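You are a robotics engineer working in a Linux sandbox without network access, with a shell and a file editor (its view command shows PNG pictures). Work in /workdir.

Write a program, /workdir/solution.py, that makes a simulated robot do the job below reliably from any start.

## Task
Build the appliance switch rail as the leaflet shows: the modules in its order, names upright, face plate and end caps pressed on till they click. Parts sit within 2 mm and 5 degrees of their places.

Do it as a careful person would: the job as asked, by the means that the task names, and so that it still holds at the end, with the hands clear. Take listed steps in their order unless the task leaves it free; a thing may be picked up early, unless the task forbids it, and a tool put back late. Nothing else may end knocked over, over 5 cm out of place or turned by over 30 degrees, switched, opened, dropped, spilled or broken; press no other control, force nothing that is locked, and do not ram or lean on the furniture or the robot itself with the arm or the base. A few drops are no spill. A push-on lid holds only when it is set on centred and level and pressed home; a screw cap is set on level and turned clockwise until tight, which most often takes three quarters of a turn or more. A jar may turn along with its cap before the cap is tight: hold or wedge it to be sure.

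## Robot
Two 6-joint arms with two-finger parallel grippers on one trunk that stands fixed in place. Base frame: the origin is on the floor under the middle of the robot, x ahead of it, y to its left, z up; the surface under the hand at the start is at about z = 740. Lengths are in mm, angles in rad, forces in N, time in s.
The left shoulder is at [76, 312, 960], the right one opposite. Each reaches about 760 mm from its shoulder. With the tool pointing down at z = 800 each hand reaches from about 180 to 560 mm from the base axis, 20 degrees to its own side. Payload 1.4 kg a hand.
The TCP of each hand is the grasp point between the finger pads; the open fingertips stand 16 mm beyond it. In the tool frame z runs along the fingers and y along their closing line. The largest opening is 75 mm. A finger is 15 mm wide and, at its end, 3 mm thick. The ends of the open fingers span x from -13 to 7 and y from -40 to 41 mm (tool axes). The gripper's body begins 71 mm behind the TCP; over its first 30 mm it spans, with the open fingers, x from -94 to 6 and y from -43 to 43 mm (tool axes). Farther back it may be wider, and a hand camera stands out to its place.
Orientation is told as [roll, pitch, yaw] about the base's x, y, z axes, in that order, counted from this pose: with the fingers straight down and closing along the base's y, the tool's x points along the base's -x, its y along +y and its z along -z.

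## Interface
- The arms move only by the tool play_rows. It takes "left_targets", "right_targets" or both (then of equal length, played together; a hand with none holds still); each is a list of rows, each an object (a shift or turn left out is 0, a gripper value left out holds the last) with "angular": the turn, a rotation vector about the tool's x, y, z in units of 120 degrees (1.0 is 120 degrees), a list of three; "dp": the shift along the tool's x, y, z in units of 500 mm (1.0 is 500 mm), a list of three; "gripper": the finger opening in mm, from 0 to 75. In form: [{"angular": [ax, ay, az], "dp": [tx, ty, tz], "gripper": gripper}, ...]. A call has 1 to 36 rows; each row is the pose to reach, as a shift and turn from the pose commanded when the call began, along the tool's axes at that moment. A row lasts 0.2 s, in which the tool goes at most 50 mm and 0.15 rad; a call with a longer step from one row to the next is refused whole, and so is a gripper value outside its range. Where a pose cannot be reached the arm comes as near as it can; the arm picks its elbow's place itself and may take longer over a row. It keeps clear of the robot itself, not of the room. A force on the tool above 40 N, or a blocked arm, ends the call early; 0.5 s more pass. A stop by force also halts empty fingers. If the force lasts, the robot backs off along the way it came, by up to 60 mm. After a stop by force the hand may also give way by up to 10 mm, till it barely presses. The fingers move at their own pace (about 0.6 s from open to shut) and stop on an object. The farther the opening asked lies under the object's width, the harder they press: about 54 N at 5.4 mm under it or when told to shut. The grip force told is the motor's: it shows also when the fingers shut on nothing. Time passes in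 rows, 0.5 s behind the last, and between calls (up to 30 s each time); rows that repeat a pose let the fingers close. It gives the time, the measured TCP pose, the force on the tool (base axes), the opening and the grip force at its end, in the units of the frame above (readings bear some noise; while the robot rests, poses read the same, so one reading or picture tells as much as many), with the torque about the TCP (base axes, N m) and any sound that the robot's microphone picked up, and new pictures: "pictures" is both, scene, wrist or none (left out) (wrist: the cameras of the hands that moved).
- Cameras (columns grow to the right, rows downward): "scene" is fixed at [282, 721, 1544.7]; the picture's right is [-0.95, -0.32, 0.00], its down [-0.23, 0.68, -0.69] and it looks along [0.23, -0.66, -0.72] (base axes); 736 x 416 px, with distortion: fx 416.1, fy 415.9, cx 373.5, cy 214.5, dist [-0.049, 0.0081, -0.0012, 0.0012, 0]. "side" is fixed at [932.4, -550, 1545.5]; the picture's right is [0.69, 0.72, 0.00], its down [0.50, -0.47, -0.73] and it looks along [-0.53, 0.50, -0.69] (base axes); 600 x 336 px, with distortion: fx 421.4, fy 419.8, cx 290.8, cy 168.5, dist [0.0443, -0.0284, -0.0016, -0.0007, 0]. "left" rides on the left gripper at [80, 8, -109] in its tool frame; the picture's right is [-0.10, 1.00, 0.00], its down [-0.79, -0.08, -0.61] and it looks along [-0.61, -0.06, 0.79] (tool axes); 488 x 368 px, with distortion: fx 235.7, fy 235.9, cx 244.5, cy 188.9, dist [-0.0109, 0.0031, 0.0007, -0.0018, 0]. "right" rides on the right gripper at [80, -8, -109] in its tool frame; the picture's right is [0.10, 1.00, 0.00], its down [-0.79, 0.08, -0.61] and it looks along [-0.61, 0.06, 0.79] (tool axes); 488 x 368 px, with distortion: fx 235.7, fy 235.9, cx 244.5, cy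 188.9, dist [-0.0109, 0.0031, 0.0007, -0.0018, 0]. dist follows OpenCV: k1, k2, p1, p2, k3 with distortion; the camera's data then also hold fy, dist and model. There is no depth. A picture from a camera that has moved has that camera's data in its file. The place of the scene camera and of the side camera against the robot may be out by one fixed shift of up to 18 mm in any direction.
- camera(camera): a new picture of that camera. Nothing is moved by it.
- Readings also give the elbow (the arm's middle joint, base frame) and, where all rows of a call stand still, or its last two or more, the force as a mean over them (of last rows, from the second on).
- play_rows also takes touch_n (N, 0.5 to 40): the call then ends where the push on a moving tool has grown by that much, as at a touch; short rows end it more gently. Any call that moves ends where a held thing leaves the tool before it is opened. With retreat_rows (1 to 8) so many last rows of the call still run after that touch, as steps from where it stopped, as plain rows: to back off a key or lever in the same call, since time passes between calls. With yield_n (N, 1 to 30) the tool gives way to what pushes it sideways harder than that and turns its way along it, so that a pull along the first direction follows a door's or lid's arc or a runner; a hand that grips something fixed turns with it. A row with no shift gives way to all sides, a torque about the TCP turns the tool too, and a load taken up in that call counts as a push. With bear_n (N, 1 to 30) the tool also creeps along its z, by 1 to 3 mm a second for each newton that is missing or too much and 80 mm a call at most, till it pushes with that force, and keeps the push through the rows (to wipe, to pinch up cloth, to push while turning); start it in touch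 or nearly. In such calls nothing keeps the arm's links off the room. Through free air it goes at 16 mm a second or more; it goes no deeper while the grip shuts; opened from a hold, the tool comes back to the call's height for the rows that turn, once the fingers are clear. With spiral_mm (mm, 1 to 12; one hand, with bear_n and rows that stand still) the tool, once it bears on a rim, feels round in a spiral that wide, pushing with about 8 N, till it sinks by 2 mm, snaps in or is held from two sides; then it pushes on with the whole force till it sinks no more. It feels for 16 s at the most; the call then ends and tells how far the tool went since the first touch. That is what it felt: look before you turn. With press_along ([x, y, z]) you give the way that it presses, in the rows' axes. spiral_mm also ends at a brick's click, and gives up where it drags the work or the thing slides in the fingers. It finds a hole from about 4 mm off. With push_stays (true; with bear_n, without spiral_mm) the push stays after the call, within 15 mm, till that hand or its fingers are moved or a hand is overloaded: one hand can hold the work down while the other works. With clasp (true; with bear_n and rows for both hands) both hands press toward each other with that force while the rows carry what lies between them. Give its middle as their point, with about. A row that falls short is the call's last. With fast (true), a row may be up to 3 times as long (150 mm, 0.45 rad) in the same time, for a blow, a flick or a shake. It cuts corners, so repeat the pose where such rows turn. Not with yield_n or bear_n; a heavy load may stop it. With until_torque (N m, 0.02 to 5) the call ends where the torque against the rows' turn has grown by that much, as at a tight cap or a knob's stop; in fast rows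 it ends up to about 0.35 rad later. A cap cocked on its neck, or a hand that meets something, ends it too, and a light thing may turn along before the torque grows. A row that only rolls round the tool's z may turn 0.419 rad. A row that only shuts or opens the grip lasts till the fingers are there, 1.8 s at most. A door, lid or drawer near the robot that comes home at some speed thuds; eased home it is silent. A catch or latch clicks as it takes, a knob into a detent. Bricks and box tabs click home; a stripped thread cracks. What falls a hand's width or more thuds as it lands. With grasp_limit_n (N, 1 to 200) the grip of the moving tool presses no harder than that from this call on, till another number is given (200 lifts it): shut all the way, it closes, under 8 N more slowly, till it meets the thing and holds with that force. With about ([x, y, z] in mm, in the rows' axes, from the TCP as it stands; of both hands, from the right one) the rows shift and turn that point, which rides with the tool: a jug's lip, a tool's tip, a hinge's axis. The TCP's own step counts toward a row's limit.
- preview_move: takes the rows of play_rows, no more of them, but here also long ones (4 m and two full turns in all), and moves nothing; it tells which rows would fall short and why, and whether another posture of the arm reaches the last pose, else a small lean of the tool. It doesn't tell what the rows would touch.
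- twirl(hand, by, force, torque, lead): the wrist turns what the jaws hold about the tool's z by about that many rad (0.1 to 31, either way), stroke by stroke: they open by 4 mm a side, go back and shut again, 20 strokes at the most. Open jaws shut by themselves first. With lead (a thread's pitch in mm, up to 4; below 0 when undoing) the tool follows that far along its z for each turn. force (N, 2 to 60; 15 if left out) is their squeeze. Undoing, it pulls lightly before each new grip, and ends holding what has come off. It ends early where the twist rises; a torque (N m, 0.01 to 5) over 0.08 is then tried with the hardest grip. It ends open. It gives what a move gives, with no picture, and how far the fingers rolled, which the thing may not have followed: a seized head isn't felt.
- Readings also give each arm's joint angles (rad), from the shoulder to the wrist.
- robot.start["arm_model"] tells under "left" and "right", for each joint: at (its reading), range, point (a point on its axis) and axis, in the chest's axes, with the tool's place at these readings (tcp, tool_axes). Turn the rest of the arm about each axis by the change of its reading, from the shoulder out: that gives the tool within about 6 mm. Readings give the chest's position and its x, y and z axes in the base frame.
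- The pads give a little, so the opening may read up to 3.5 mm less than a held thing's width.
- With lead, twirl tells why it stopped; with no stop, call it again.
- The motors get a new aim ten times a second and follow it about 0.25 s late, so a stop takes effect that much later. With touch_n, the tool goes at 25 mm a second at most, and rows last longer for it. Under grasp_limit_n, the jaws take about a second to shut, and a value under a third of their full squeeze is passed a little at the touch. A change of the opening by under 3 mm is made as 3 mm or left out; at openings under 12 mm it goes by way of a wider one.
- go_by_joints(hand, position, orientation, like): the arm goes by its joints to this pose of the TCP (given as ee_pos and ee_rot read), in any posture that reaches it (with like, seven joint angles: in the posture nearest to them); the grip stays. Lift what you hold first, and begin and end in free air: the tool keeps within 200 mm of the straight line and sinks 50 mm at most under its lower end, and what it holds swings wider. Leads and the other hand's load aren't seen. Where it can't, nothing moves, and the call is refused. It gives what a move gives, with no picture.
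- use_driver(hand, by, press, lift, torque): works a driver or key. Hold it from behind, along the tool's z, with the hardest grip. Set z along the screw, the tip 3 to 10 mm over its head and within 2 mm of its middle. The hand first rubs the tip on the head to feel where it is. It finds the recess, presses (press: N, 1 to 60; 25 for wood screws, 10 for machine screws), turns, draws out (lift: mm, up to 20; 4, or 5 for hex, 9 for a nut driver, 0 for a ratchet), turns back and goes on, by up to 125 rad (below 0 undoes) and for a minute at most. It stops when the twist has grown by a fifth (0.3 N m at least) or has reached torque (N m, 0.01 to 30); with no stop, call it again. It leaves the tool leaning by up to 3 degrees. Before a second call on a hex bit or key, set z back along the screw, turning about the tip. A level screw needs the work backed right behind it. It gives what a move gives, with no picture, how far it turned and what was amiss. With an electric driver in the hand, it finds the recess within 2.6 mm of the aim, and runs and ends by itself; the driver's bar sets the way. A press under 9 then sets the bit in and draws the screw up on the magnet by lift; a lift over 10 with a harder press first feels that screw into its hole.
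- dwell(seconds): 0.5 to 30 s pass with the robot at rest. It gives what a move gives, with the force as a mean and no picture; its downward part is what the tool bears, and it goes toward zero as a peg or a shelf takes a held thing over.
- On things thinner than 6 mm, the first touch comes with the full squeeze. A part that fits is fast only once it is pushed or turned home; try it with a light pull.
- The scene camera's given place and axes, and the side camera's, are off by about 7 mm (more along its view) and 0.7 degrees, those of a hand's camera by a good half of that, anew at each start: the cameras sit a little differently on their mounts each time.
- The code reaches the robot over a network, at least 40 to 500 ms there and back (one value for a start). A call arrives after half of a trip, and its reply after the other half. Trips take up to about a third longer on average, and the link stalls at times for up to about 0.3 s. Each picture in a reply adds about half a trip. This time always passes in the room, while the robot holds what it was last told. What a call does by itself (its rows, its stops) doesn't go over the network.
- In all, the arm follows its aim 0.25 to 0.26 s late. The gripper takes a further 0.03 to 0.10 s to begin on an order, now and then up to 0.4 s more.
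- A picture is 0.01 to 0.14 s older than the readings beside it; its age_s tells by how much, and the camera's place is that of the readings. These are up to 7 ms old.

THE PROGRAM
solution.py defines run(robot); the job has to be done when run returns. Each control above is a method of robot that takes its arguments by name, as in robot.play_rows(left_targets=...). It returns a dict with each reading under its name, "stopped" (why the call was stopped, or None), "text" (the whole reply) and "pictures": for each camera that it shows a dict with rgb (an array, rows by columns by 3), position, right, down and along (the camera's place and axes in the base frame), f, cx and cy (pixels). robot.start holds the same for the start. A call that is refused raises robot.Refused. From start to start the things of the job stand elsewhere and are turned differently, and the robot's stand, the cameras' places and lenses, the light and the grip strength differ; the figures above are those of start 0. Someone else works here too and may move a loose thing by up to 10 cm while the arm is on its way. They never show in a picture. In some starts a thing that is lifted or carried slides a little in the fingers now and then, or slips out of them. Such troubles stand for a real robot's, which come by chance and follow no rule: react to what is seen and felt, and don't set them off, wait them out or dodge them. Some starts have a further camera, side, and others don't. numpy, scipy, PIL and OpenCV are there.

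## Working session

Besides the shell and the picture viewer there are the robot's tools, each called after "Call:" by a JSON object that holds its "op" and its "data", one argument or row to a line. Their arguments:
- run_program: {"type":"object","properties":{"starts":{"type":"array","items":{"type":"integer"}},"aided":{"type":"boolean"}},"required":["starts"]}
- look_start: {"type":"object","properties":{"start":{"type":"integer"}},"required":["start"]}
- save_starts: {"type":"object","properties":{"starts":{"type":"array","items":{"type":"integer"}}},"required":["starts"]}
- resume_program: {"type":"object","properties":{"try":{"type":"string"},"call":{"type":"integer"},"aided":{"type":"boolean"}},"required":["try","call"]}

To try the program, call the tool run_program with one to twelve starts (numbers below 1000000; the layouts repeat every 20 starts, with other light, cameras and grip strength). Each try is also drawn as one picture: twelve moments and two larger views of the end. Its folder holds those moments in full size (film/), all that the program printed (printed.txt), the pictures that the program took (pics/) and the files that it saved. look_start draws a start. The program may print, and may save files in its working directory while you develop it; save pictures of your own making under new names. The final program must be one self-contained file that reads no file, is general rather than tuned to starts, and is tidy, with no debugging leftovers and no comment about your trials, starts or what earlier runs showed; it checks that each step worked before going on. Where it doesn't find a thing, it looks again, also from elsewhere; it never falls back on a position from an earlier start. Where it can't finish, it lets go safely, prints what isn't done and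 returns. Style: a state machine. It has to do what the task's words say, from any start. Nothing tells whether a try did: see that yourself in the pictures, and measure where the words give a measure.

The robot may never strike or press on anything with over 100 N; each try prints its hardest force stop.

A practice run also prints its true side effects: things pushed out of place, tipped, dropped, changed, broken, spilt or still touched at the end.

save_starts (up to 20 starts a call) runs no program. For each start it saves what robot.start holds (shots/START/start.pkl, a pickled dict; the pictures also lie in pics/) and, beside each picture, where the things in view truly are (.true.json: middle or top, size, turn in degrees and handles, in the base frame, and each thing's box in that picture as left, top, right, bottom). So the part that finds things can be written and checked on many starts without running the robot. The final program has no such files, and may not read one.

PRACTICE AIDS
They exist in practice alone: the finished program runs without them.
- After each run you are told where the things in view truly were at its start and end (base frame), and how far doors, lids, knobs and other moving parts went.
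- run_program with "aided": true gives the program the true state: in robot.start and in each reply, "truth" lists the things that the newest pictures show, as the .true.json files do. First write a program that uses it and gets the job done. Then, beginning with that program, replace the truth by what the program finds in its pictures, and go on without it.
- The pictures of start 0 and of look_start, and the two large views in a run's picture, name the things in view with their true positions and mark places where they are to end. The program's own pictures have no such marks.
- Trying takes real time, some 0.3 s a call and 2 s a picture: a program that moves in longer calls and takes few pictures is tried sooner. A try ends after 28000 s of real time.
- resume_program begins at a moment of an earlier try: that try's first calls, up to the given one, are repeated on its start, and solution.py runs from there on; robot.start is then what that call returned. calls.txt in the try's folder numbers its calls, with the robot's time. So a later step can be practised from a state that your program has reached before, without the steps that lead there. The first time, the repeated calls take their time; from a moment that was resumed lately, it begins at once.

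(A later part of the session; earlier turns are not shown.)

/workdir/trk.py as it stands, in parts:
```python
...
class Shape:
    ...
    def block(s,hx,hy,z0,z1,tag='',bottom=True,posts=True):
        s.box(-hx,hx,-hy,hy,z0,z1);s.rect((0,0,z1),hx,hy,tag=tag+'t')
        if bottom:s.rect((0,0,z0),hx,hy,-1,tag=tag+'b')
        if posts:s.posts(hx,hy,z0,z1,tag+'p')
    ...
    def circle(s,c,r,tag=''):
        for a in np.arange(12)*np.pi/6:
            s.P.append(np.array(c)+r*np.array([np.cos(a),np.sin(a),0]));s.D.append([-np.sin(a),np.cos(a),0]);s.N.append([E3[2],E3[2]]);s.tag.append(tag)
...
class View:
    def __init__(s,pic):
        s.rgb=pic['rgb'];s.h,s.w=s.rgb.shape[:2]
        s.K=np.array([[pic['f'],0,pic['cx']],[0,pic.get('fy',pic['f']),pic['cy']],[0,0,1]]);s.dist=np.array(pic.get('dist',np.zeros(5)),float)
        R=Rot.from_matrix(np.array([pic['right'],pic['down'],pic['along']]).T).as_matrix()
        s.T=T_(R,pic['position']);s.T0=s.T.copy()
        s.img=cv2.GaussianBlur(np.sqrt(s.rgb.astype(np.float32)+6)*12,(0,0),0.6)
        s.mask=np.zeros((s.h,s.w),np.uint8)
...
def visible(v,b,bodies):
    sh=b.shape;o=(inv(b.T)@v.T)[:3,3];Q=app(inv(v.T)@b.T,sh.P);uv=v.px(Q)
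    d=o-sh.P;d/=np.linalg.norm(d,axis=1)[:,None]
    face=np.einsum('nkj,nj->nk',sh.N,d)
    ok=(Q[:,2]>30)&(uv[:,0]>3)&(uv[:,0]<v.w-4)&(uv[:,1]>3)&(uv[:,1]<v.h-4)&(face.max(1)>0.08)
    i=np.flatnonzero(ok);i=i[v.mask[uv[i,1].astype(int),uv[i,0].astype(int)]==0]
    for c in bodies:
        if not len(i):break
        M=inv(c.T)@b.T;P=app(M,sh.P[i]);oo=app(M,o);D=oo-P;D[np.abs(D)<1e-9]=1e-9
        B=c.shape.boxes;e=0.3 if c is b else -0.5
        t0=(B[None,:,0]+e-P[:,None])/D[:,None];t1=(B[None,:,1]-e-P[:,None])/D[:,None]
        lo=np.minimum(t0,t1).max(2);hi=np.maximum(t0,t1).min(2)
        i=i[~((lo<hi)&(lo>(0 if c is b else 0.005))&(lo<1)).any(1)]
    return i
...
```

```bash
mkdir -p /workdir/src && cd /workdir/src && cat > a_geom.py <<'E'
"""Builds the appliance switch rail with two soft arms and their hand cameras.

The arm readings are some degrees off, so every picture is fitted to edge models of the kit.
One Kalman filter holds the poses of the parts and the reading errors of both arms.
Parts go in corner first, which lets the soft joints take up the last millimetres.
Lengths are in mm, forces in N; angles are in rad unless a name or a table says degrees.
"""
import cv2
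import numpy as np

# --------------------------------------------------------------------------- poses

X, Y, Z = np.eye(3)


def rotation(rotvec):
    return cv2.Rodrigues(np.asarray(rotvec, float))[0]


def rotvec_of(R):
    v = np.array([R[2, 1] - R[1, 2], R[0, 2] - R[2, 0], R[1, 0] - R[0, 1]]) / 2
    sine, cosine = np.linalg.norm(v), (np.trace(R) - 1) / 2
    if cosine < -0.9:
        return cv2.Rodrigues(R)[0].ravel()
    return v * np.arctan2(sine, cosine) / sine if sine > 1e-12 else v


def pose(place=(0, 0, 0), R=None):
    T = np.eye(4)
    T[:3, 3] = place
    if R is not None:
        T[:3, :3] = R
    return T


def shift(x=0.0, y=0.0, z=0.0):
    return pose((x, y, z))


def turn(axis, degrees):
    return pose(R=rotation(axis * np.radians(degrees)))


def inverse(T):
    return pose(-T[:3, :3].T @ T[:3, 3], T[:3, :3].T)


def carry(T, points):
    return np.asarray(points, float) @ T[:3, :3].T + T[:3, 3]


def from_twist(twist):
    return pose(twist[:3], rotation(twist[3:]))


def to_twist(T):
    return np.r_[T[:3, 3], rotvec_of(T[:3, :3])]


def blend(A, B, share):
    return A @ from_twist(to_twist(inverse(A) @ B) * share)


def heading(T):
    return np.degrees(np.arctan2(T[1, 0], T[0, 0]))


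def gap(A, B):
    """Distance in mm and angle in degrees between two poses."""
    twist = to_twist(inverse(A) @ B)
    return np.linalg.norm(twist[:3]), np.degrees(np.linalg.norm(twist[3:]))


def adjoint(T):
    """Maps a small twist in the frame T to the same motion in T's parent frame."""
    R = T[:3, :3]
    return np.block([[R, np.cross(T[:3, 3], R.T).T], [np.zeros((3, 3)), R]])


DOWN = pose(R=np.diag([-1.0, 1.0, -1.0]))


def pointing(yaw, tilt):
    """Fingers down, leaning by tilt degrees toward the direction yaw; the camera is behind."""
    return turn(Z, yaw) @ turn(Y, -tilt) @ DOWN


E
cat > b_kit.py <<'E'
# --------------------------------------------------------------------------- the kit
# Part frames: x across the rail, y along it toward the gland, z up from the part's underside.

TABLE_Z, BOARD_THICK = 740.0, 12.0
BOARD_HALF = (125.0, 430.0)
PITCH = 28.0
SLOT_Y = (3.5 - np.arange(8)) * PITCH
TROUGH_HIGH, GRID_HIGH, PLATE_HIGH, MODULE_HIGH, CAP_HIGH = 34.0, 15.8, 13.5, 43.7, 24.3
GRID_SINK, MODULE_SINK, PIN_LONG = 8.0, 28.3, 10.6
CAP_Y = 138.2


class Shape:
    """Edge points with their directions and face normals, and boxes that block the view."""

    def __init__(self, spacing=2.0):
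        self.spacing = spacing
        self.points, self.along, self.normals, self.boxes = [], [], [], []

    def edge(self, a, b, normal_a, normal_b):
        a, b = np.array(a, float), np.array(b, float)
        length = np.linalg.norm(b - a)
        count = max(1, int((length - 2) / self.spacing))
        margin = min(1.5 / length, 1 / 3)
        for share in margin + (1 - 2 * margin) * (np.arange(count) + 0.5) / count:
            self.points.append(a + (b - a) * share)
            self.along.append((b - a) / length)
            self.normals.append([normal_a, normal_b])

    def rim(self, hx, hy, z, y=0.0, up=1, out=1, ends=True):
        for s in (1, -1):
            self.edge((s * hx, y - hy, z), (s * hx, y + hy, z), up * Z, out * s * X)
            if ends:
                self.edge((-hx, y + s * hy, z), (hx, y + s * hy, z), up * Z, out * s * Y)

    def posts(self, hx, hy, low, high):
        for s in (1, -1):
            for t in (1, -1):
                self.edge((s * hx, t * hy, low), (s * hx, t * hy, high), s * X, t * Y)

    def ring(self, centre, radius):
        for angle in np.arange(12) * np.pi / 6:
            self.points.append(centre + radius * np.array([np.cos(angle), np.sin(angle), 0]))
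            self.along.append([-np.sin(angle), np.cos(angle), 0])
            self.normals.append([Z, Z])

    def box(self, xs, ys, zs):
        self.boxes.append([[min(xs), min(ys), min(zs)], [max(xs), max(ys), max(zs)]])

    def ladder(self, hx, hy, low, high, window_x, window_y):
        for s in (1, -1):
            self.box((s * window_x, s * hx), (-hy, hy), (low, high))
        for ys in zip(np.r_[hy, SLOT_Y - window_y], np.r_[SLOT_Y + window_y, -hy]):
            self.box((-window_x, window_x), ys, (low, high))
        self.rim(hx, hy, high)
        self.posts(hx, hy, 0, high)
        for y in SLOT_Y:
            self.rim(window_x, window_y, high, y, out=-1)

    def finish(self):
        for name in ("points", "along", "normals", "boxes"):
            setattr(self, name, np.array(getattr(self, name), float))
        self.centre = (self.boxes[:, 0].min(0) + self.boxes[:, 1].max(0)) / 2
        self.radius = np.linalg.norm(self.boxes[:, 1].max(0) - self.centre)
        return self


def make_shapes():
    board = Shape(6.0)
    board.rim(*BOARD_HALF, 0)
    board.box((-BOARD_HALF[0], BOARD_HALF[0]), (-BOARD_HALF[1], BOARD_HALF[1]), (-BOARD_THICK, -0.6))

    trough = Shape()
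    for s in (1, -1):
        trough.box((s * 24, s * 26.9), (-150.2, 150.2), (0, TROUGH_HIGH))
        trough.box((-26.9, 26.9), (s * 125.6, s * 150.2), (0, TROUGH_HIGH))
        for t in (1, -1):
            trough.ring(np.array([t * 14, s * CAP_Y, TROUGH_HIGH]), 4.1)
    trough.box((-26.9, 26.9), (-150.2, 150.2), (0, 2))
    trough.box((-7, 7), (150, 171), (10, 24))
    trough.rim(26.9, 150.2, TROUGH_HIGH)
    trough.rim(24, 125.6, TROUGH_HIGH, out=-1)
    trough.posts(26.9, 150.2, 8, TROUGH_HIGH)

    grid = Shape()
    grid.ladder(23.5, 125, 0, GRID_HIGH, 18.2, 11.45)
    grid.rim(23.5, 125, 0, up=-1)

    plate = Shape()
    plate.ladder(27, 125, PLATE_HIGH - 2, PLATE_HIGH, 15.7, 11.15)
    plate.rim(27, 125, 0, up=-1, ends=False)
    for s in (1, -1):
        plate.box((s * 25, s * 27), (-125, 125), (0, PLATE_HIGH))

    module = Shape()
    flange = MODULE_SINK + 1.5
    module.box((-17.5, 17.5), (-10.6, 10.6), (0, MODULE_SINK))
    module.box((-21, 21), (-12.9, 12.9), (MODULE_SINK, flange))
    module.box((-14.6, 14.6), (-10.2, 10.2), (flange, MODULE_HIGH))
    module.rim(17.5, 10.6, 0, up=-1)
    module.posts(17.5, 10.6, 0, MODULE_SINK)
    module.rim(21, 12.9, flange)
    module.rim(14.6, 10.2, MODULE_HIGH)
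    module.posts(14.6, 10.2, flange, MODULE_HIGH)

    cap = Shape()
    cap.box((-26.3, 26.3), (-11.3, 11.3), (PIN_LONG, CAP_HIGH))
    cap.rim(26.3, 11.3, CAP_HIGH)
    cap.rim(26.3, 11.3, PIN_LONG, up=-1)
    cap.posts(26.3, 11.3, PIN_LONG, CAP_HIGH)

    shapes = dict(board=board, trough=trough, grid=grid, plate=plate, module=module, cap=cap)
    return {kind: shape.finish() for kind, shape in shapes.items()}


SHAPES = make_shapes()


class Part:
    """A thing of the kit. Its pose T is in the room, or in the tool frame of its holder."""

    def __init__(self, name, kind, T):
        self.name, self.kind, self.T = name, kind, T
        self.holder = None
        self.match = 0.0
        self.seen = 0

    @property
    def shape(self):
        return SHAPES[self.kind]

    @property
    def world(self):
        return self.holder.tool @ self.T if self.holder else self.T

    def correct(self, step):
        self.T = self.T @ from_twist(step)


E
cat > c_view.py <<'E'
# --------------------------------------------------------------------------- pictures

# Outline of the left hand's shut fingers as its camera sees them, in the tool frame.
FINGER_OUTLINE = np.array([
    [(5.8, -25.3, -57.8), (6.2, -24.8, -52.9), (6.0, -7.45, -11.1), (6.1, -1.8, 19.2),
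     (1.6, -0.3, 16.85), (-5.25, -0.1, 16.2), (-18.1, -0.2, 2.55), (-54.7, -2.4, -40.55)],
    [(3.9, 24.95, -65.2), (5.95, 23.3, -48.9), (6.0, 7.4, -11.0), (6.0, 2.55, 15.7),
     (5.1, 0.35, 16.65), (-4.9, 0.15, 16.05), (-17.1, 0.2, 2.9), (-45.9, 2.05, -29.45)]])
FINGER_TIP = np.array([0.5, 0.0, 16.3])


def finger_outlines(side, opening):
    outlines = FINGER_OUTLINE + np.array([-Y, Y])[:, None] * opening / 2
    return outlines * (1, 1 if side == "left" else -1, 1)


class View:
    """One picture with its camera model. T is the camera's pose."""

    def __init__(self, picture):
        self.rgb = picture["rgb"]
        self.height, self.width = self.rgb.shape[:2]
        self.focal = np.array([picture["f"], picture.get("fy", picture["f"])])
        self.centre = np.array([picture["cx"], picture["cy"]]) - 0.5
        self.dist = np.array(picture.get("dist", np.zeros(5)), float)
        u, _, vt = np.linalg.svd(np.array([picture["right"], picture["down"], picture["along"]]).T)
        self.T = pose(picture["position"], u @ vt)
        self.image = cv2.GaussianBlur(12 * np.sqrt(self.rgb.astype(np.float32) + 6), (0, 0), 0.6)
        self.mask = np.zeros((self.height, self.width), np.uint8)

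    def pixels(self, points):
        """Pixels of points given in the camera frame."""
        depth = np.maximum(points[..., 2], 1e-3)
        x, y = np.clip(points[..., 0] / depth, -2, 2), np.clip(points[..., 1] / depth, -2, 2)
        k1, k2, p1, p2 = self.dist[:4]
        r2 = x * x + y * y
        radial = 1 + k1 * r2 + k2 * r2 * r2
        bent = np.stack([x * radial + 2 * p1 * x * y + p2 * (r2 + 2 * x * x),
                         y * radial + 2 * p2 * x * y + p1 * (r2 + 2 * y * y)], -1)
        return bent * self.focal + self.centre

    def project(self, points):
        return self.pixels(carry(inverse(self.T), points))

    def sample(self, uv, image=None):
        uv = uv.astype(np.float32)
        image = self.image if image is None else image
        return cv2.remap(image, uv[..., 0], uv[..., 1], cv2.INTER_LINEAR, borderMode=cv2.BORDER_REPLICATE)

    def clear(self, uv):
        """Which pixels lie in the picture and aren't hidden by the gripper."""
        u, v = uv[..., 0], uv[..., 1]
        inside = (u > 3) & (u < self.width - 4) & (v > 3) & (v < self.height - 4)
        return inside & (self.mask[(v * inside).astype(int), (u * inside).astype(int)] == 0)

    def hide_gripper(self, outlines, mount):
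        fingers = self.pixels(carry(inverse(mount), outlines))
        for uv in fingers:
            polygon = np.r_[uv, [(uv[-1, 0], self.height), (uv[0, 0], self.height)]]
            cv2.fillPoly(self.mask, [polygon.round().astype(np.int32)], 1)
        self.mask[int(fingers[:, 0, 1].min()) - 8:] = 1
        self.mask = cv2.dilate(self.mask, np.ones((7, 7), np.uint8))

    def visible(self, part, parts):
        """Indices of the part's edge points that this camera can see."""
        shape, T = part.shape, part.world
        eye = carry(inverse(T), self.T[:3, 3])
        rays = eye - shape.points
        facing = np.einsum("nkj,nj->nk", shape.normals, rays).max(1) > 0.08 * np.linalg.norm(rays, axis=1)
        local = carry(inverse(self.T) @ T, shape.points)
        index = np.flatnonzero(facing & (local[:, 2] > 30) & self.clear(self.pixels(local)))
        for other in parts:
            if not len(index):
                break
            M = inverse(other.world) @ T
            points = carry(M, shape.points[index])
            rays = carry(M, eye) - points
            share = np.clip(((other.shape.centre - points) * rays).sum(1) / (rays * rays).sum(1), 0, 1)
            near = np.linalg.norm(points + share[:, None] * rays - other.shape.centre, axis=1) < other.shape.radius + 1
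            if not near.any():
                continue
            points, rays = points[near, None], rays[near, None] + 1e-9
            shrink, start = (0.3, 0.0) if other is part else (-0.5, 0.005)
            a = (other.shape.boxes[:, 0] + shrink - points) / rays
            b = (other.shape.boxes[:, 1] - shrink - points) / rays
            enter, leave = np.minimum(a, b).max(2), np.maximum(a, b).min(2)
            near[near] = ((enter < leave) & (leave > start) & (enter < 1) & ((enter > start) | (other is not part))).any(1)
            index = index[~near]
        return index

    def edges(self, M, points, along):
        """Camera points, pixels, pixel normals and pixels per mm of edges in the frame M."""
        local = carry(M, points)
        uv = self.pixels(local)
        tangent = (self.pixels(local + 0.1 * along @ M[:3, :3].T) - uv) * 10
        scale = np.maximum(np.linalg.norm(tangent, axis=1), 1e-9)
        return local, uv, np.c_[-tangent[:, 1], tangent[:, 0]] / scale[:, None], scale

    def find_edges(self, uv, normal, spread):
        """Offset along the normal and weight of the best edge near each pixel."""
        reach = int(2 * spread + 1.5)
        steps = np.arange(-reach - 0.5, reach + 0.6, 0.5)
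        line = uv[:, None] + steps[:, None] * normal[:, None]
        tangent = np.c_[normal[:, 1], -normal[:, 0]][:, None]
        profile = sum(self.sample(line + k * tangent) for k in (-1, 0, 1)) / 3
        slope = np.linalg.norm(profile[:, 2:] - profile[:, :-2], axis=2)
        before, at, after, steps = slope[:, :-2], slope[:, 1:-1], slope[:, 2:], steps[2:-2]
        score = (at >= before) * (at > after) * at / (at + 12) * np.exp(-steps ** 2 / (2 * spread ** 2))
        best = np.arange(len(uv)), score.argmax(1)
        a, b, c = before[best], at[best], after[best]
        offset = steps[best[1]] + 0.5 * np.clip(0.5 * (a - c) / np.minimum(a - 2 * b + c, -1e-6), -1, 1)
        return offset, np.clip((b - 3) / 10, 0, 1) * (score[best] > 0)

    def pull(self, local, normal):
        """How the pixels move along their normals with a twist of the points about the camera."""
        depth = local[:, 2:]
        linear = self.focal[0] * np.c_[normal, -(normal * local[:, :2]).sum(1, keepdims=True) / depth] / depth
        return np.c_[linear, np.cross(local, linear)]

    def edge_maps(self):
        """Edge strength from 0 to 1 for eight directions of the edge's normal."""
        smooth = cv2.GaussianBlur(self.image, (0, 0), 1.0)
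        gx, gy = cv2.Sobel(smooth, -1, 1, 0) / 8, cv2.Sobel(smooth, -1, 0, 1) / 8
        slopes = [np.linalg.norm(gx * np.cos(a) + gy * np.sin(a), axis=2) for a in np.arange(8) * np.pi / 8]
        maps = []
        for k in range(8):
            strength = np.maximum(slopes[k] - 1.2 * slopes[k - 4], 0)
            maps.append(cv2.GaussianBlur(np.where(self.mask > 0, 0.1, strength / (strength + 4)).astype(np.float32), (0, 0), 1.0))
        return np.array(maps)

    def aim(self, parts, reach):
        """The turn of the camera, within reach rad, that lays the parts' edges best on the picture's."""
        found = []
        for part in parts:
            index = self.visible(part, parts)
            if len(index) and not part.holder:
                found.append(self.edges(inverse(self.T) @ part.T, part.shape.points[index], part.shape.along[index]))
        if not found:
            return np.zeros(3)
        local, _, normal, scale = (np.concatenate(column) for column in zip(*found))
        every = max(1, len(local) // 350)
        local, normal, weight = local[::every], normal[::every], np.minimum(scale[::every], 2)
        direction = np.round(np.arctan2(normal[:, 1], normal[:, 0]) * 8 / np.pi).astype(int) % 8
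        maps = self.edge_maps()
        across, round_ = np.arange(-reach, reach + 1e-6, 0.008), np.arange(-reach, reach + 1e-6, 0.016)
        turns = np.array(np.meshgrid(across, across, round_)).reshape(3, -1).T
        matrices = np.array([rotation(t) for t in turns], np.float32)
        uv = self.pixels(local.astype(np.float32) @ matrices).round().astype(int)
        score = maps[direction, np.clip(uv[..., 1], 0, self.height - 1), np.clip(uv[..., 0], 0, self.width - 1)] @ weight
        return turns[score.argmax()]


def fit_mount(view, side, opening, nominal):
    """The camera's true pose in the tool frame, from the outline of the fingers in its picture."""
    points, along, inward = [], [], []
    for outline, sign in zip(finger_outlines(side, opening), (1, -1) if side == "left" else (-1, 1)):
        for a, b, count in zip(outline, outline[1:], (5, 14, 10, 1, 4, 8, 12)):
            for share in (np.arange(count) + 0.5) / count:
                points.append(a + (b - a) * share)
                along.append((b - a) / np.linalg.norm(b - a))
                inward.append(sign)
    points, along = np.array(points), np.array(along)
    local, _, normal, _ = view.edges(inverse(nominal), points, along)
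    shifts = np.array(np.meshgrid(*[np.arange(-8, 8.1)] * 3)).reshape(3, -1).T
    uv = view.pixels(local + shifts[:, None])
    grey = cv2.GaussianBlur(view.image.sum(2), (0, 0), 1.0)
    contrast = (view.sample(uv - 1.5 * normal, grey) - view.sample(uv + 1.5 * normal, grey)) * inward
    mount = nominal @ pose(-shifts[(contrast / (np.abs(contrast) + 40)).sum(1).argmax()])
    prior = np.diag(1 / np.array([3, 3, 3, 0.004, 0.004, 0.004]) ** 2)
    for spread in (3, 2, 2, 1.5, 1.2, 1, 1):
        local, uv, normal, _ = view.edges(inverse(mount), points, along)
        offset, weight = view.find_edges(uv, normal, spread)
        weight = 3 * weight / (1 + (2 * offset / spread) ** 2)
        J = -view.pull(local, normal)
        away = to_twist(inverse(nominal) @ mount)
        mount = mount @ from_twist(np.linalg.solve(prior + (J.T * weight) @ J, J.T @ (weight * offset) - prior @ away))
    return mount


E
cat > d_belief.py <<'E'
# --------------------------------------------------------------------------- the filter


def spread6(flat, high, tip, spin):
    """Covariance of a part's pose: mm sideways, mm up, degrees of tipping, degrees about z."""
    return np.diag(np.r_[flat, flat, high, np.radians([tip, tip, spin])] ** 2)


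class Belief:
    """Joint Kalman filter over the reading errors of the arms and the poses of the parts."""

    def __init__(self):
        self.cov = np.zeros((0, 0))
        self.rows = {}
        self.parts = []

    def enter(self, thing, cov):
        """Takes a thing in, or forgets what was known about it."""
        if thing not in self.rows:
            self.rows[thing] = slice(len(self.cov), len(self.cov) + len(cov))
            self.cov = np.pad(self.cov, (0, len(cov)))
            if isinstance(thing, Part):
                self.parts.append(thing)
        rows = self.rows[thing]
        self.cov[rows], self.cov[:, rows] = 0, 0
        self.cov[rows, rows] = cov

    def loosen(self, thing, cov):
        self.cov[self.rows[thing], self.rows[thing]] += cov

    def fade(self, arm, keep, noise):
        """Lets the passing share of an arm's error decay while the arm moves."""
        rows = slice(self.rows[arm].stop - 6, self.rows[arm].stop)
        arm.error[-6:] *= keep
        self.cov[rows] *= keep
        self.cov[:, rows] *= keep
        self.cov[rows, rows] += noise

    def correct(self, step):
        for thing, rows in self.rows.items():
            thing.correct(step[rows])

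    def camera_doubt(self, arm):
        """Standard deviation of where the arm's camera sees a point at working distance, in rad."""
        J, rows = arm.camera_jacobian(), self.rows[arm]
        J = J[3:5] + np.array([-J[1], J[0]]) / 200
        return np.sqrt(np.linalg.eigvalsh(J @ self.cov[rows, rows] @ J.T).max())

    def update(self, arm, view, ignore=()):
        """Fits the picture of the arm's camera; sets how well each part matches it."""
        parts = [part for part in self.parts if part not in ignore]
        rows, prior = self.rows[arm], np.linalg.inv(self.cov)
        total = np.zeros(len(prior))
        view.T = arm.camera
        doubt = self.camera_doubt(arm)
        if doubt > 0.012:
            turned = view.aim(parts, min(3 * doubt, 0.13))
            J = arm.camera_jacobian()
            noise = np.diag(np.r_[[4.0] * 3, [0.002] * 3] ** 2)
            total = self.cov[:, rows] @ J.T @ np.linalg.solve(J @ self.cov[rows, rows] @ J.T + noise, np.r_[0, 0, 0, turned])
            self.correct(total)
        for stage, spread in enumerate((3.5, 2.5, 1.8, 1.3, 1.1, 1.1)):
            view.T = arm.camera
            if stage % 2 == 0:
                shown = [(part, view.visible(part, parts)) for part in parts]
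            found = []
            for part, index in shown:
                part.seen, part.match = len(index), 0.0
                if len(index):
                    points = part.shape.points[index]
                    _, uv, normal, scale = view.edges(inverse(view.T) @ part.world, points, part.shape.along[index])
                    offset, weight = view.find_edges(uv, normal, spread)
                    part.match = np.mean((np.abs(offset) < 1) & (weight > 0.1))
                    found.append((part, points, uv + offset[:, None] * normal, normal, weight * np.minimum(scale / 1.5, 1)))
            for _ in range(2):
                information, gradient = prior.copy(), -prior @ total
                to_camera, camera_jacobian = inverse(arm.camera), arm.camera_jacobian()
                for part, points, target, normal, weight in found:
                    M = to_camera @ part.world
                    local = carry(M, points)
                    miss = ((target - view.pixels(local)) * normal).sum(1)
                    weight = 0.7 * weight / (1 + (2 * miss / spread) ** 2)
                    pull = view.pull(local, normal)
                    chain = np.zeros((6, len(prior)))
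                    chain[:, self.rows[part]] = adjoint(M)
                    if part.holder is not arm:
                        chain[:, rows] = -camera_jacobian
                    information += chain.T @ ((pull.T * weight) @ pull) @ chain
                    gradient += chain.T @ (pull.T @ (weight * miss))
                step = np.linalg.solve(information, gradient)
                total += step
                self.correct(step)
        view.T = arm.camera
        cov = np.linalg.inv(information)
        self.cov = (cov + cov.T) / 2


E
cat > e_arm.py <<'E'
# --------------------------------------------------------------------------- the arms

JOINTS = [0, 1, 3, 4, 5, 6]
STIFFNESS = np.array([80, 80, 80, 10, 10, 10]) * 1000.0
FRICTION_LAG = np.array([3.5, 17, 12, 8, 8, 7]) / 1000
# Joint offsets, base shift, fixed tool twist, passing tool twist.
ERROR_SPREAD = np.r_[0.02, 0.02, 0.03, 0.05, 0.05, 0.05, [5.0] * 6, [0.01] * 3, [1.5] * 3, [0.005] * 3]
STRAIGHTEST_ELBOW = 0.3


class Trouble(Exception):
    """A step didn't work."""


class OutOfReach(Trouble):
    pass


class Arm:
    """One arm, steered in joint space with allowance for its soft, sticky joints."""

    def __init__(self, robot, side, belief):
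        self.robot, self.side, self.belief = robot, side, belief
        self.sign = 1 if side == "left" else -1
        model, chest = robot.start["arm_model"][side], np.array(robot.start["chest position"])
        self.zero = np.array(model["at"])[JOINTS]
        self.limits = np.array(model["range"])[JOINTS].T
        self.pivots = np.array(model["point"])[JOINTS] + chest
        axes = np.array(model["axis"])[JOINTS]
        self.axes = axes / np.linalg.norm(axes, axis=1, keepdims=True)
        u, _, vt = np.linalg.svd(np.array(model["tool_axes"]).T)
        self.zero_tool = pose(np.array(model["tcp"]) + chest, u @ vt)
        self.error = np.zeros(len(ERROR_SPREAD))
        belief.enter(self, np.diag(ERROR_SPREAD ** 2))
        self.sag, self.lag = np.zeros(6), FRICTION_LAG.copy()
        self.held = None
        self.read(robot.start)
        self.ordered, self.last_look = self.q.copy(), self.tool
        view = View(robot.start["pictures"][side])
        self.mount = fit_mount(view, side, self.opening, inverse(self.reading) @ view.T)

    def forward(self, q):
        """Pose of the tool and its Jacobian in the base frame."""
        T, axes, pivots = np.eye(4), [], []
        for axis, pivot, angle in zip(self.axes, self.pivots, q - self.zero):
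            axes.append(T[:3, :3] @ axis)
            pivots.append(carry(T, pivot))
            R = rotation(axis * angle)
            T = T @ pose(pivot - R @ pivot, R)
        T = T @ self.zero_tool
        return T, np.hstack([np.cross(axes, T[:3, 3] - np.array(pivots)), axes]).T

    def solve(self, T, q):
        """Joint angles near q for a pose of the model, and the distance that remains."""
        scale = np.array([1, 1, 1, 200, 200, 200])
        for _ in range(60):
            now, J = self.forward(q)
            miss = np.r_[T[:3, 3] - now[:3, 3], rotvec_of(T[:3, :3] @ now[:3, :3].T)] * scale
            if np.linalg.norm(miss) < 0.02:
                break
            J = J * scale[:, None]
            step = np.linalg.solve(J.T @ J + 20 * np.eye(6), J.T @ miss)
            q = np.clip(q + step * min(1, 0.3 / np.abs(step).max()), *self.limits)
        return q, np.linalg.norm(miss)

    def joints_for(self, T, q=None):
        """Joint readings at which the tool truly has the pose T."""
        offsets, base, tool = self.error[:6], self.error[6:9], self.error[9:15] + self.error[15:]
        q, miss = self.solve(pose(-base) @ T @ inverse(from_twist(tool)), (self.q if q is None else q) + offsets)
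        q = q - offsets
        if miss > 0.5 or q[2] < STRAIGHTEST_ELBOW or np.any(q < self.limits[0] + 0.04) or np.any(q > self.limits[1] - 0.04):
            raise OutOfReach(f"the {self.side} hand can't reach {T[:3, 3].round()}")
        return q

    def reaches(self, *poses):
        try:
            return min(self.joints_for(T)[2] for T in poses) > STRAIGHTEST_ELBOW + 0.25
        except OutOfReach:
            return False

    def correct(self, step):
        self.error += step
        self.locate()

    def locate(self):
        T, self.jacobian = self.forward(self.q + self.error[:6])
        self.tool = pose(self.error[6:9]) @ T @ from_twist(self.error[9:15] + self.error[15:])

    @property
    def camera(self):
        return self.tool @ self.mount

    def camera_jacobian(self):
        """Twist of the camera in its own frame for a change of each error term."""
        to_tool = adjoint(pose(R=self.tool[:3, :3].T))
        return adjoint(inverse(self.mount)) @ np.hstack([to_tool @ self.jacobian, to_tool[:, :3], np.eye(6), np.eye(6)])

    def read(self, reply):
        roll, pitch, yaw = np.degrees(reply[self.side + "_ee_rot"])
        self.reading = pose(reply[self.side + "_ee_pos"]) @ turn(Z, yaw) @ turn(Y, pitch) @ turn(X, roll) @ DOWN
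        self.q = self.solve(self.reading, np.array(reply[self.side + "_joint angles"])[JOINTS])[0]
        self.opening = reply[self.side + "_grip_width"]
        self.force = np.array(reply[self.side + "_ft_force"])
        self.reply = reply
        self.locate()

    def play(self, orders, grip=None, **options):
        """Sends joint orders as rows. Returns whether a click was heard."""
        steps = [self.ordered]
        for order in orders:
            distance, angle = gap(self.forward(steps[-1])[0], self.forward(order)[0])
            count = int(max(distance / 45, angle / 8)) + 1
            steps.extend(np.linspace(steps[-1], order, count + 1)[1:])
        clicked = False
        for first in range(1, len(steps), 36):
            chunk, origin = steps[first:first + 36], inverse(self.forward(self.ordered)[0])
            twists = [to_twist(origin @ self.forward(order)[0]) for order in chunk]
            rows = [{"dp": list(t[:3] / 500), "angular": list(t[3:] / np.radians(120))} for t in twists]
            if grip is not None:
                rows = [dict(row, gripper=float(grip)) for row in rows]
            reply = self.robot.play_rows(**{self.side + "_targets": rows}, **options)
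            self.read(reply)
            self.ordered = chunk[-1]
            clicked |= "click" in reply["text"]
            if reply["stopped"]:
                self.ordered = self.q.copy()
                raise Trouble(f"the {self.side} arm was stopped: {reply['stopped']}")
        return clicked

    def follow(self, poses, forces=None, grip=None, **options):
        """Leads the tool through true poses, one a row, pushing with the given forces."""
        q, orders = self.q, []
        lead = np.clip((self.ordered - q - self.sag) / self.lag, -1, 1)
        for k, T in enumerate(poses):
            previous, q = q, self.joints_for(T, q)
            lead = np.clip(lead + (q - previous) / (0.1 * self.lag), -1, 1)
            orders.append(q + self.sag + lead * self.lag)
            if forces is not None:
                orders[-1] += self.forward(q)[1].T @ forces[k] / STIFFNESS
        clicked = self.play(orders, grip, **options)
        if forces is None:
            miss = np.clip(q - self.q, -0.02, 0.02) * (np.abs(lead) > 0.9)
            self.sag += 0.4 * miss
            self.lag = np.clip(self.lag + 0.15 * miss * lead, 0.4 * FRICTION_LAG, 2 * FRICTION_LAG)
        return clicked

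    def move(self, *waypoints, pace=35.0, grip=None, **options):
        """Moves through free air along straight lines and eases into the last pose."""
        poses, start = [], self.tool
        for T in waypoints:
            distance, angle = gap(start, T)
            length = max(distance / pace, angle / min(6.5, pace / 3), 0.5)
            shares = np.arange(1, int(length) + 2) / (int(length) + 1)
            if T is waypoints[-1]:
                last = 1 - 1 / len(shares)
                shares = np.r_[shares[:-1], 1 - (1 - last) * np.array([0.4, 0.12, 0.02, 0])]
            poses += [blend(start, T, share) for share in shares]
            start = T
        self.follow(poses, grip=grip, **options)

    def grip(self, opening, **options):
        self.play([self.ordered] * 3, opening, **options)

    def look(self, ignore=(), touching=False):
        """Takes a picture and brings the filter up to date with it."""
        view = View(self.robot.camera(camera=self.side)["pictures"][self.side])
        view.hide_gripper(finger_outlines(self.side, self.opening), self.mount)
        distance, angle = gap(self.last_look, self.tool)
        keep = np.exp(-distance / 200 - angle / 50 - (0.5 if touching else 0.06))
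        self.belief.fade(self, keep, np.diag(ERROR_SPREAD[-6:] ** 2) * (1 - keep ** 2))
        self.locate()
        self.belief.update(self, view, ignore)
        self.last_look = self.tool
        return view


E
cd /workdir; cat > build.sh <<'E'
#!/bin/sh
cd /workdir; cat src/*.py > rail.py
E
chmod +x build.sh; ./build.sh
cat > devlib.py <<'E'
import pickle,os,time,numpy as np,cv2
from rail import *
import rail
np.set_printoptions(precision=1,suppress=True,linewidth=200)
def overlay(view,parts,sc=2):
    im=cv2.resize(cv2.cvtColor((255*(view.rgb/255.)**.7).astype(np.uint8),cv2.COLOR_RGB2BGR),None,fx=sc,fy=sc,interpolation=cv2.INTER_CUBIC)
    for b in parts:
        i=view.visible(b,parts)
        if not len(i):continue
        for u in view.project(carry(b.world,b.shape.points[i])):cv2.circle(im,tuple(np.round(((u+.5)*sc-.5)*16).astype(int)),10,(255,0,255) if b.holder else (0,255,0),-1,cv2.LINE_AA,4)
    return cv2.rotate(im,cv2.ROTATE_180)
def truth_world(B):
    P={}
    def add(n,k,x,y,z,cov):
        P[n]=Part(n,k,shift(x,y,z));B.enter(P[n],cov)
    add('board','board',568,45,752,spread6(1,.1,.01,.1))
    add('trough','trough',484,45,752,spread6(1,.2,.05,.2));add('grid','grid',571,45,760,spread6(1,.3,.1,.3));add('plate','plate',656,45,760,spread6(1,.3,.1,.3))
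    for n,x,y in[('red',493,-225),('fuse1',493,250),('blue',568,415),('fuse2',493,380),('yellow',493,315),('fuse3',568,-325),('green',493,-160),('fuse4',493,-290)]:add(n,'module',x,y,752,spread6(1,.2,.2,1))
    add('capL','cap',493,445,754,spread6(1,.5,.5,1));add('capR','cap',493,-355,754,spread6(1,.5,.5,1))
    return P
def tw(T):
    t=to_twist(T);return np.r_[t[:3],np.degrees(t[3:])]
class Spy:
    """wraps the robot: counts calls, prints sounds"""
    def __init__(s,robot,n=0): s._r=robot;s.start=robot.start;s.Refused=robot.Refused;s.n=n;s.last=robot.start;s.truth={}
    def __getattr__(s,k):
        if k.startswith('_'): raise AttributeError(k)
        f=getattr(s._r,k)
        def g(**kw):
            r=f(**kw);s.n+=1;s.last=r
            for t in r.get('truth') or []:
                s.truth[t['name']]=t
            for line in r['text'].split('\n'):
                if 'sound' in line or 'click' in line or 'thud' in line or 'heard' in line: print('   [call',s.n,']',line[:200])
            if r['stopped']:print('   [call',s.n,'] STOPPED',r['stopped'])
            return r
        return g
def save(name,state,arms):
    rb=arms[0].robot;keep=[a.reply for a in arms]
    for a in arms:a.robot=None;a.reply=None
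    pickle.dump((rb.n,state),open(f'ck_{name}.pkl','wb'));print('CHECKPOINT',name,'after call',rb.n)
    for a,k in zip(arms,keep):a.robot=rb;a.reply=k
_look=Arm.look
def look(self,*a,**k):
    before=self.tool.copy();t=time.process_time();view=_look(self,*a,**k);n=self.robot.n
    parts=self.belief.parts
    print(f'look {n} {self.side} corr',tw(inverse(before)@self.tool),' '.join(f'{p.name}:{p.seen}/{p.match:.2f}' for p in parts if p.seen>15),f'cpu {time.process_time()-t:.1f}')
    cv2.imwrite(f'o{n:03d}.jpg',overlay(view,parts),[cv2.IMWRITE_JPEG_QUALITY,88])
    return view
Arm.look=look
E
cat > t1.py <<'E'
from devlib import *
class Fake:
    Refused=Exception
    def __init__(s,start):s.start=start
    def camera(s,camera):return s.r
L=pickle.load(open('runs/005_start2/log.pkl','rb'))
rb=Fake(pickle.load(open('shots/2/start.pkl','rb')));sp=Spy(rb);B=Belief();A={s:Arm(sp,s,B) for s in('left','right')};P=truth_world(B)
os.makedirs('tmp',exist_ok=True);os.chdir('tmp')
for s in A:print(tw(A[s].mount))
for side,p,R,r,c in L:
    if c=='g':continue
    rb.r=r;A[side].read(r);v=A[side].look()
for p in P.values():print(p.name,tw(p.T))
E
python3 t1.py
```

```text
[  83.2    5.4 -110.8  -28.4  -31.8   91.8]
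[  79.   -12.9 -105.3  -30.4  -27.8   81.2]
look 1 left corr [ 0.9  0.4 -2.5 -0.  -0.3 -4.2] board:207/0.93 trough:696/0.86 grid:860/0.91 plate:782/0.94 fuse1:169/0.89 blue:158/0.96 fuse2:163/0.84 yellow:161/0.89 capL:120/0.92 cpu 1.1
look 2 left corr [-0.2  0.6  0.9 -0.2 -0.   0.1] board:197/0.94 trough:714/0.86 grid:823/0.93 plate:580/0.94 red:17/1.00 fuse1:154/0.90 blue:161/0.86 fuse2:160/0.83 yellow:158/0.86 green:160/0.94 capL:34/1.00 cpu 0.2
look 3 left corr [ 0.5 -2.2 -0.4  0.2  0.   0.1] board:81/1.00 trough:395/0.94 grid:788/0.95 plate:775/0.94 fuse1:139/0.86 blue:158/0.93 fuse2:160/0.84 yellow:153/0.86 capL:119/0.87 cpu 0.2
look 4 left corr [-0.8  0.  -0.1 -0.  -0.  -0. ] board:78/1.00 trough:156/0.94 grid:353/0.96 plate:498/0.83 fuse1:153/0.83 blue:130/0.98 fuse2:154/0.84 yellow:134/0.91 capL:120/0.91 cpu 0.1
look 5 left corr [ 0.2 -0.2  0.4  0.2 -0.1  0. ] board:78/0.97 plate:162/0.89 fuse1:42/0.86 blue:138/0.85 fuse2:148/0.80 yellow:157/0.87 capL:120/0.90 cpu 0.1
look 6 left corr [ 2.7  1.8 -0.3 -0.8  0.4 -0.2] board:98/1.00 fuse1:21/0.95 blue:156/0.88 fuse2:140/0.81 yellow:142/0.98 capL:105/0.69 cpu 0.4
look 7 left corr [-0.3  0.1 -0.2 -0.1  0.2  0. ] board:65/0.94 trough:198/0.99 grid:114/0.87 plate:45/0.87 fuse1:140/0.89 yellow:134/0.97 cpu 0.1
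look 8 left corr [ 2.2 -0.2  0.1  0.1  0.5  0. ] board:68/0.91 trough:658/0.90 grid:602/0.94 plate:519/0.92 green:32/0.88 cpu 0.1
look 9 left corr [-0.9 -1.   0.6  0.2 -0.   0.1] board:57/0.86 trough:586/0.91 grid:758/0.97 plate:624/0.94 red:107/0.92 fuse3:143/0.83 green:140/0.80 fuse4:90/0.87 capR:41/0.88 cpu 0.2
look 10 left corr [-0.5  2.7  0.  -0.  -0.3  0. ] board:76/0.84 trough:458/0.99 grid:820/0.95 plate:644/0.91 fuse1:160/0.76 cpu 0.2
look 11 left corr [ 1.   0.3  0.3 -0.2  0.1  0.1] board:65/0.62 grid:547/0.98 plate:815/0.91 cpu 0.1
look 12 left corr [ 1.5 -2.9 -1.4  0.2  0.2  0.2] board:46/0.59 plate:603/0.95 cpu 0.1
look 13 right corr [ 0.7  0.1 -4.  -0.9 -1.9  1.9] board:175/0.98 trough:505/0.75 grid:888/0.86 plate:795/0.93 red:143/0.86 fuse3:155/0.74 green:170/0.89 fuse4:158/0.84 capR:120/0.93 cpu 0.8
look 14 right corr [ 0.2  0.6  0.6  0.2 -0.  -0.1] board:196/0.98 trough:678/0.73 grid:859/0.89 plate:571/0.92 red:152/0.84 fuse3:158/0.82 green:135/0.84 fuse4:157/0.83 capR:120/0.90 cpu 0.2
look 15 right corr [ 1.4  0.3  0.1 -0.  -0.  -0. ] board:78/1.00 trough:193/0.95 grid:447/0.93 plate:648/0.94 red:150/0.77 fuse3:153/0.75 green:158/0.87 fuse4:137/0.83 capR:82/0.98 cpu 0.2
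look 16 right corr [ 0.1 -0.9 -0.5 -0.  -0.2  0.1] board:62/0.98 trough:130/0.95 grid:340/0.87 plate:477/0.88 red:135/0.89 fuse3:158/0.78 green:156/0.85 fuse4:151/0.87 capR:120/0.86 cpu 0.1
look 17 right corr [ 0.2  1.2  0.2 -0.   0.1 -0.2] board:72/0.97 plate:145/0.75 red:158/0.79 fuse3:139/0.84 fuse4:151/0.75 capR:90/0.83 cpu 0.1
look 18 right corr [-2.5  2.1  0.8  1.   0.3  0.2] board:109/0.99 red:142/0.87 fuse3:153/0.88 green:49/0.86 fuse4:140/0.84 capR:105/0.86 cpu 0.4
look 19 right corr [-0.6  0.4 -0.3 -0.1  0.4 -0.2] board:70/0.93 trough:239/0.77 grid:119/0.93 plate:118/0.94 red:132/0.90 green:140/0.89 cpu 0.1
look 20 right corr [1.8 0.2 0.7 0.1 0.3 0.1] board:77/0.79 trough:714/0.71 grid:531/0.94 plate:599/0.93 fuse1:46/0.76 cpu 0.1
look 21 right corr [-0.3  1.6  0.5 -0.2  0.1 -0.1] board:44/0.93 trough:617/0.59 grid:758/0.90 plate:596/0.73 fuse1:140/0.74 blue:142/0.74 fuse2:107/0.63 yellow:112/0.55 green:20/0.80 capL:36/0.92 cpu 0.2
look 22 right corr [-0.4 -2.6 -0.3  0.1 -0.4 -0.1] board:77/0.84 trough:351/0.86 grid:766/0.89 plate:659/0.88 red:96/0.68 green:154/0.84 cpu 0.2
look 23 right corr [ 0.9  0.1  0.2  0.1  0.2 -0.1] board:66/0.67 grid:375/0.96 plate:720/0.92 cpu 0.1
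look 24 right corr [ 1.4  2.  -1.3 -0.1  0.  -0.2] board:47/0.77 plate:419/0.93 cpu 0.1
board [568.1  44.8 751.8   0.    0.   -0. ]
trough [484.  45. 752.   0.  -0.   0.]
grid [571.1  45.2 760.    0.   -0.    0. ]
plate [656.5  45.3 759.8   0.   -0.2  -0. ]
red [ 492.9 -225.1  752.1    0.     0.1   -0. ]
fuse1 [492.9 250.1 752.1   0.1  -0.    0. ]
blue [568.  415.1 752.1   0.1  -0.1  -0. ]
fuse2 [492.8 380.  752.1   0.1   0.   -0.1]
yellow [492.9 315.  752.    0.1   0.   -0.1]
fuse3 [ 568.1 -325.1  752.1    0.    -0.1   -0.4]
green [ 493.  -160.   752.1    0.1    0.1    0.2]
fuse4 [ 493.  -290.2  752.2    0.     0.     0.2]
capL [493.1 445.1 753.5   0.1   0.3   0.1]
capR [ 492.9 -355.2  754.2    0.2    0.5   -0. ]
```

```bash
cd /workdir/src && cat > f_hand.py <<'E'
# --------------------------------------------------------------------------- handling


def raised(T, height):
    return shift(z=height) @ T


def grasp_pose(tip, yaw, tilt):
    """Tool pose in a part's frame with the middle of the fingertips at tip."""
    return pose(tip) @ pointing(yaw, tilt) @ pose(-FINGER_TIP)


def about(point, motion):
    """The motion carried out about a point."""
    return pose(point) @ motion @ pose(-np.asarray(point, float))


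def home_in(arm, goal, tolerance=1.2, tries=3):
    """Moves and looks till the tool is at goal(), which each look may change."""
    for _ in range(tries):
        arm.move(goal(), pace=12)
        arm.look()
        distance, angle = gap(arm.tool, goal())
        if distance < tolerance and angle < 1:
            break


def take(arm, part, grasp, width, opening):
    """Grips a part that lies still and lifts it clear."""
    belief = arm.belief
    arm.move(raised(part.T @ grasp, 50), grip=opening)
    arm.look()
    home_in(arm, lambda: raised(part.T @ grasp, 20), 2.0)
    home_in(arm, lambda: part.T @ grasp, 2.0, 2)
    arm.grip(0)
    if abs(arm.opening - width + 1) > 3.5:
        raise Trouble(f"the fingers didn't close on the {part.name}")
    held = inverse(arm.tool) @ part.T
    closing = held[:3, :3] @ grasp[:3, 1]
    middle = carry(held, grasp[:3, 3])
    part.T = shift(y=-middle[1]) @ about(middle, pose(R=rotation(np.cross(closing, Y)))) @ held
    part.holder, arm.held = arm, part
    belief.enter(part, in_grip(part, 0.4, 1.0, 0.4, 1.0))


def in_grip(part, across, slide, rock, swing):
    """Covariance of a held part: it slides and swings between the pads more than across them."""
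    M = adjoint(inverse(part.T))
    return M @ np.diag(np.r_[slide, across, slide, np.radians([rock, swing, rock])] ** 2) @ M.T


def let_go(arm, opening):
    part = arm.held
    part.T, part.holder, arm.held = part.world, None, None
    arm.grip(opening)
    arm.belief.enter(part, spread6(1.5, 1.5, 1.5, 1.5))
    return part


def lead_part(arm, stages):
    """Leads the held part through (pose, force, rows) stages. Returns whether it clicked."""
    to_tool = inverse(arm.held.T) if arm.held else np.eye(4)
    start, pushed = (arm.held.world if arm.held else arm.tool), np.zeros(3)
    poses, forces = [], []
    for T, force, rows in stages:
        for share in np.arange(1, rows + 1) / rows:
            now = blend(start, T, share)
            poses.append(now @ to_tool)
            push = pushed + (np.asarray(force) - pushed) * share
            forces.append(np.r_[push, np.cross(carry(now, arm.held.shape.centre if arm.held else FINGER_TIP) - poses[-1][:3, 3], push)])
        start, pushed = T, np.asarray(force, float)
    return arm.follow(poses, forces)


E
cd /workdir; ./build.sh; cat > solution.py <<'E'
import sys;sys.path.insert(0,'/workdir')
from devlib import *
def run(robot):
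    robot=Spy(robot);B=Belief();L,R=A=[Arm(robot,s,B) for s in('left','right')];P=truth_world(B)
    g,tr=P['grid'],P['trough']
    L.move(shift(470,200,1000)@pointing(0,10));L.look()
    L.move(shift(500,120,900)@pointing(0,25));L.look()
    G=grasp_pose((1,0,7),0,32)
    take(L,g,G,61.1,75)
    print('opening',L.opening,'held',tw(G@g.T),L.reply['text'])
    L.move(raised(L.tool,30),pace=10);L.look();print('held',tw(G@g.T),robot.truth.get('module grid'))
    mouth=lambda:tr.T@shift(z=TROUGH_HIGH)
    L.move(mouth()@shift(z=35)@inverse(g.T));L.look();print('held',tw(G@g.T),robot.truth.get('module grid'))
    save('a',(B,A,P),A)
    c=np.array([-23.5,125,0]);s=np.sign(c)
    def at(off,z,lean=1): return mouth()@pose(-s*off+z*Z)@about(c,turn(Y,s[0]*8*lean)@turn(X,-s[1]*.9*lean))
    def show(k): print(k,tw(inverse(mouth())@g.world),'corner',carry(inverse(mouth())@g.world,c)-c,'F',L.force,robot.truth.get('module grid'))
    home_in(L,lambda:at(3.5,5)@inverse(g.T));show('hover')
    lead_part(L,[(at(3.5,-4),(0,0,-1),6),(at(3.5,-4),(0,0,-1),2)]);L.look(touching=True);show('down')
    lead_part(L,[(at(-1,-5),s*1.5-Z,8),(at(-1,-5),s*1.5-Z,2)]);L.look(touching=True);show('slid')
    lead_part(L,[(at(-1,-7,0),s*1.5-2*Z,8),(at(0,-8,0),-6*Z,5),(at(0,-8,0),-6*Z,2)]);L.look(touching=True);show('level')
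    for f in(12,20,28):
        lead_part(L,[(at(0,-8,0),-f*Z,6),(at(0,-8,0),-f*Z,2)]);L.look(touching=True);show(f)
    lead_part(L,[(g.world,0*Z,6)])
    let_go(L,75);L.move(raised(L.tool,40),pace=10);L.look();show('end')
    save('b',(B,A,P),A)
E
```

```text
(no output)
```

Call:
{"op": "run_program", "data": {
  "starts": [1],
  "aided": true
}}

```text
start 1: the program crashed; ended at 59 s after 34 calls; force stops 0; side effects: rail grid is still touched; picture: runs/007_start1/film.png
truly, at the start (base frame, mm): module grid middle [571.0, 45.0, 768.0], turned -90.0 degrees; red hob module middle [493.0, -225.0, 774.0], turned -90.0 degrees; white fuse module middle [493.0, 250.0, 774.0], turned -90.0 degrees; blue fridge module middle [568.0, 415.0, 774.0], turned -90.0 degrees; white fuse module middle [493.0, 380.0, 774.0], turned -90.0 degrees; yellow hood module middle [493.0, 315.0, 774.0], turned -90.0 degrees; white fuse module middle [568.0, -325.0, 774.0], turned -90.0 degrees; green washer module middle [493.0, -160.0, 774.0], turned -90.0 degrees; white fuse module middle [493.0, -290.0, 774.0], turned -90.0 degrees; face plate middle [656.0, 45.0, 767.0], turned -90.0 degrees; end cap middle [493.0, 445.0, 766.0], turned -90.0 degrees; end cap middle [493.0, -355.0, 766.0], turned -90.0 degrees; aluminium trough middle [484.0, 56.0, 769.0], turned -90.0 degrees; switch kit board middle [568.0, 45.0, 751.0], turned -90.0 degrees
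truly, at the end (base frame, mm): module grid middle [484.0, 41.0, 790.0], turned -90.0 degrees; red hob module middle [493.0, -225.0, 774.0], turned -90.0 degrees; white fuse module middle [493.0, 250.0, 774.0], turned -90.0 degrees; blue fridge module middle [568.0, 415.0, 774.0], turned -90.0 degrees; white fuse module middle [493.0, 380.0, 774.0], turned -90.0 degrees; yellow hood module middle [493.0, 315.0, 774.0], turned -90.0 degrees; white fuse module middle [568.0, -325.0, 774.0], turned -90.0 degrees; green washer module middle [493.0, -160.0, 774.0], turned -90.0 degrees; white fuse module middle [493.0, -290.0, 774.0], turned -90.0 degrees; face plate middle [656.0, 45.0, 767.0], turned -90.0 degrees; end cap middle [493.0, 445.0, 766.0], turned -90.0 degrees; end cap middle [493.0, -355.0, 766.0], turned -90.0 degrees; aluminium trough middle [484.0, 55.0, 769.0], turned -90.0 degrees; switch kit board middle [568.0, 45.0, 751.0], turned -90.0 degrees; switch rail leaflet middle [813.0, -9.0, 873.0], turned -89.0 degrees
.0, 42.0, 796.0], 'size': [250.0, 47.0, 16.0], 'yaw': -91.0, 'tilt': 8, 'foot_top_z': [783.0, 809.0]}
look 27 left corr [ 0.2 -0.9  0.9  0.3 -0.1  0.1] board:59/0.78 trough:241/0.63 grid:622/0.96 plate:173/0.72 cpu 0.1
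slid [-0.1 -0.3  0.3 -1.8 -8.2  0.1] corner [ 0.3 -0.5 -7. ] F [ 2.5 -0.8  0.2] {'name': 'module grid', 'centre': [482.0, 44.0, 794.0], 'size': [250.0, 47.0, 16.0], 'yaw': -90.0, 'tilt': 8, 'foot_top_z': [780.0, 808.0]}
look 29 left corr [-1.8  2.5 -3.2 -0.5 -0.  -0.1] board:107/0.75 trough:136/0.74 grid:624/0.95 plate:406/0.87 cpu 0.1
level [-2.3 -1.7 -1.8 -0.9  0.6  0.2] corner [-2.7 -1.8 -3.5] F [-2.3  3.1  6.7] {'name': 'module grid', 'centre': [484.0, 43.0, 792.0], 'size': [250.0, 47.0, 16.0], 'yaw': -90.0, 'tilt': 1, 'foot_top_z': [782.0, 803.0]}
look 31 left corr [-0.1  0.1 -1.1 -0.3 -0.2  0.3] board:108/0.18 trough:23/0.13 grid:738/0.85 plate:401/0.40 cpu 0.1
12 [-4.7 -3.5 -5.6 -1.4  1.2  0. ] corner [-4.8 -3.5 -8.2] F [-3.7  3.6 13.7] {'name': 'module grid', 'centre': [484.0, 42.0, 790.0], 'size': [250.0, 47.0, 16.0], 'yaw': -90.0, 'tilt': 2, 'foot_top_z': [778.0, 803.0]}
look 33 left corr [ 2.6 -0.7 -1.8 -0.2  0.4  0.3] board:106/0.16 trough:58/0.10 grid:738/0.85 plate:403/0.34 green:17/0.29 cpu 0.1
20 [-10.3  -5.1  -8.8  -1.2   2.4  -0.4] corner [ -9.4  -4.9 -10.4] F [-4.5  3.5 21.4] {'name': 'module grid', 'centre': [484.0, 42.0, 790.0], 'size': [250.0, 47.0, 16.0], 'yaw': -90.0, 'tilt': 2, 'foot_top_z': [778.0, 803.0]}
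   [call 34 ] STOPPED stopped in row 10 (left hand): the arm was blocked; the commanded pose is now the measured one
Traceback (most recent call last):
  File "solution.py", line 23, in run
    lead_part(L,[(at(0,-8,0),-f*Z,6),(at(0,-8,0),-f*Z,2)]);L.look(touching=True);show(f)
    ~~~~~~~~~^^^^^^^^^^^^^^^^^^^^^^^^^^^^^^^^^^^^^^^^^^^^^
  File "/workdir/rail.py", line 750, in lead_part
    return arm.follow(poses, forces)
           ~~~~~~~~~~^^^^^^^^^^^^^^^
  File "/workdir/rail.py", line 642, in follow
    clicked = self.play(orders, grip, **options)
  File "/workdir/rail.py", line 629, in play
    raise Trouble(f"the {self.side} arm was stopped: {reply['stopped']}")
rail.Trouble: the left arm was stopped: stopped in row 10 (left hand): the arm was blocked; the commanded pose is now the measured one
```

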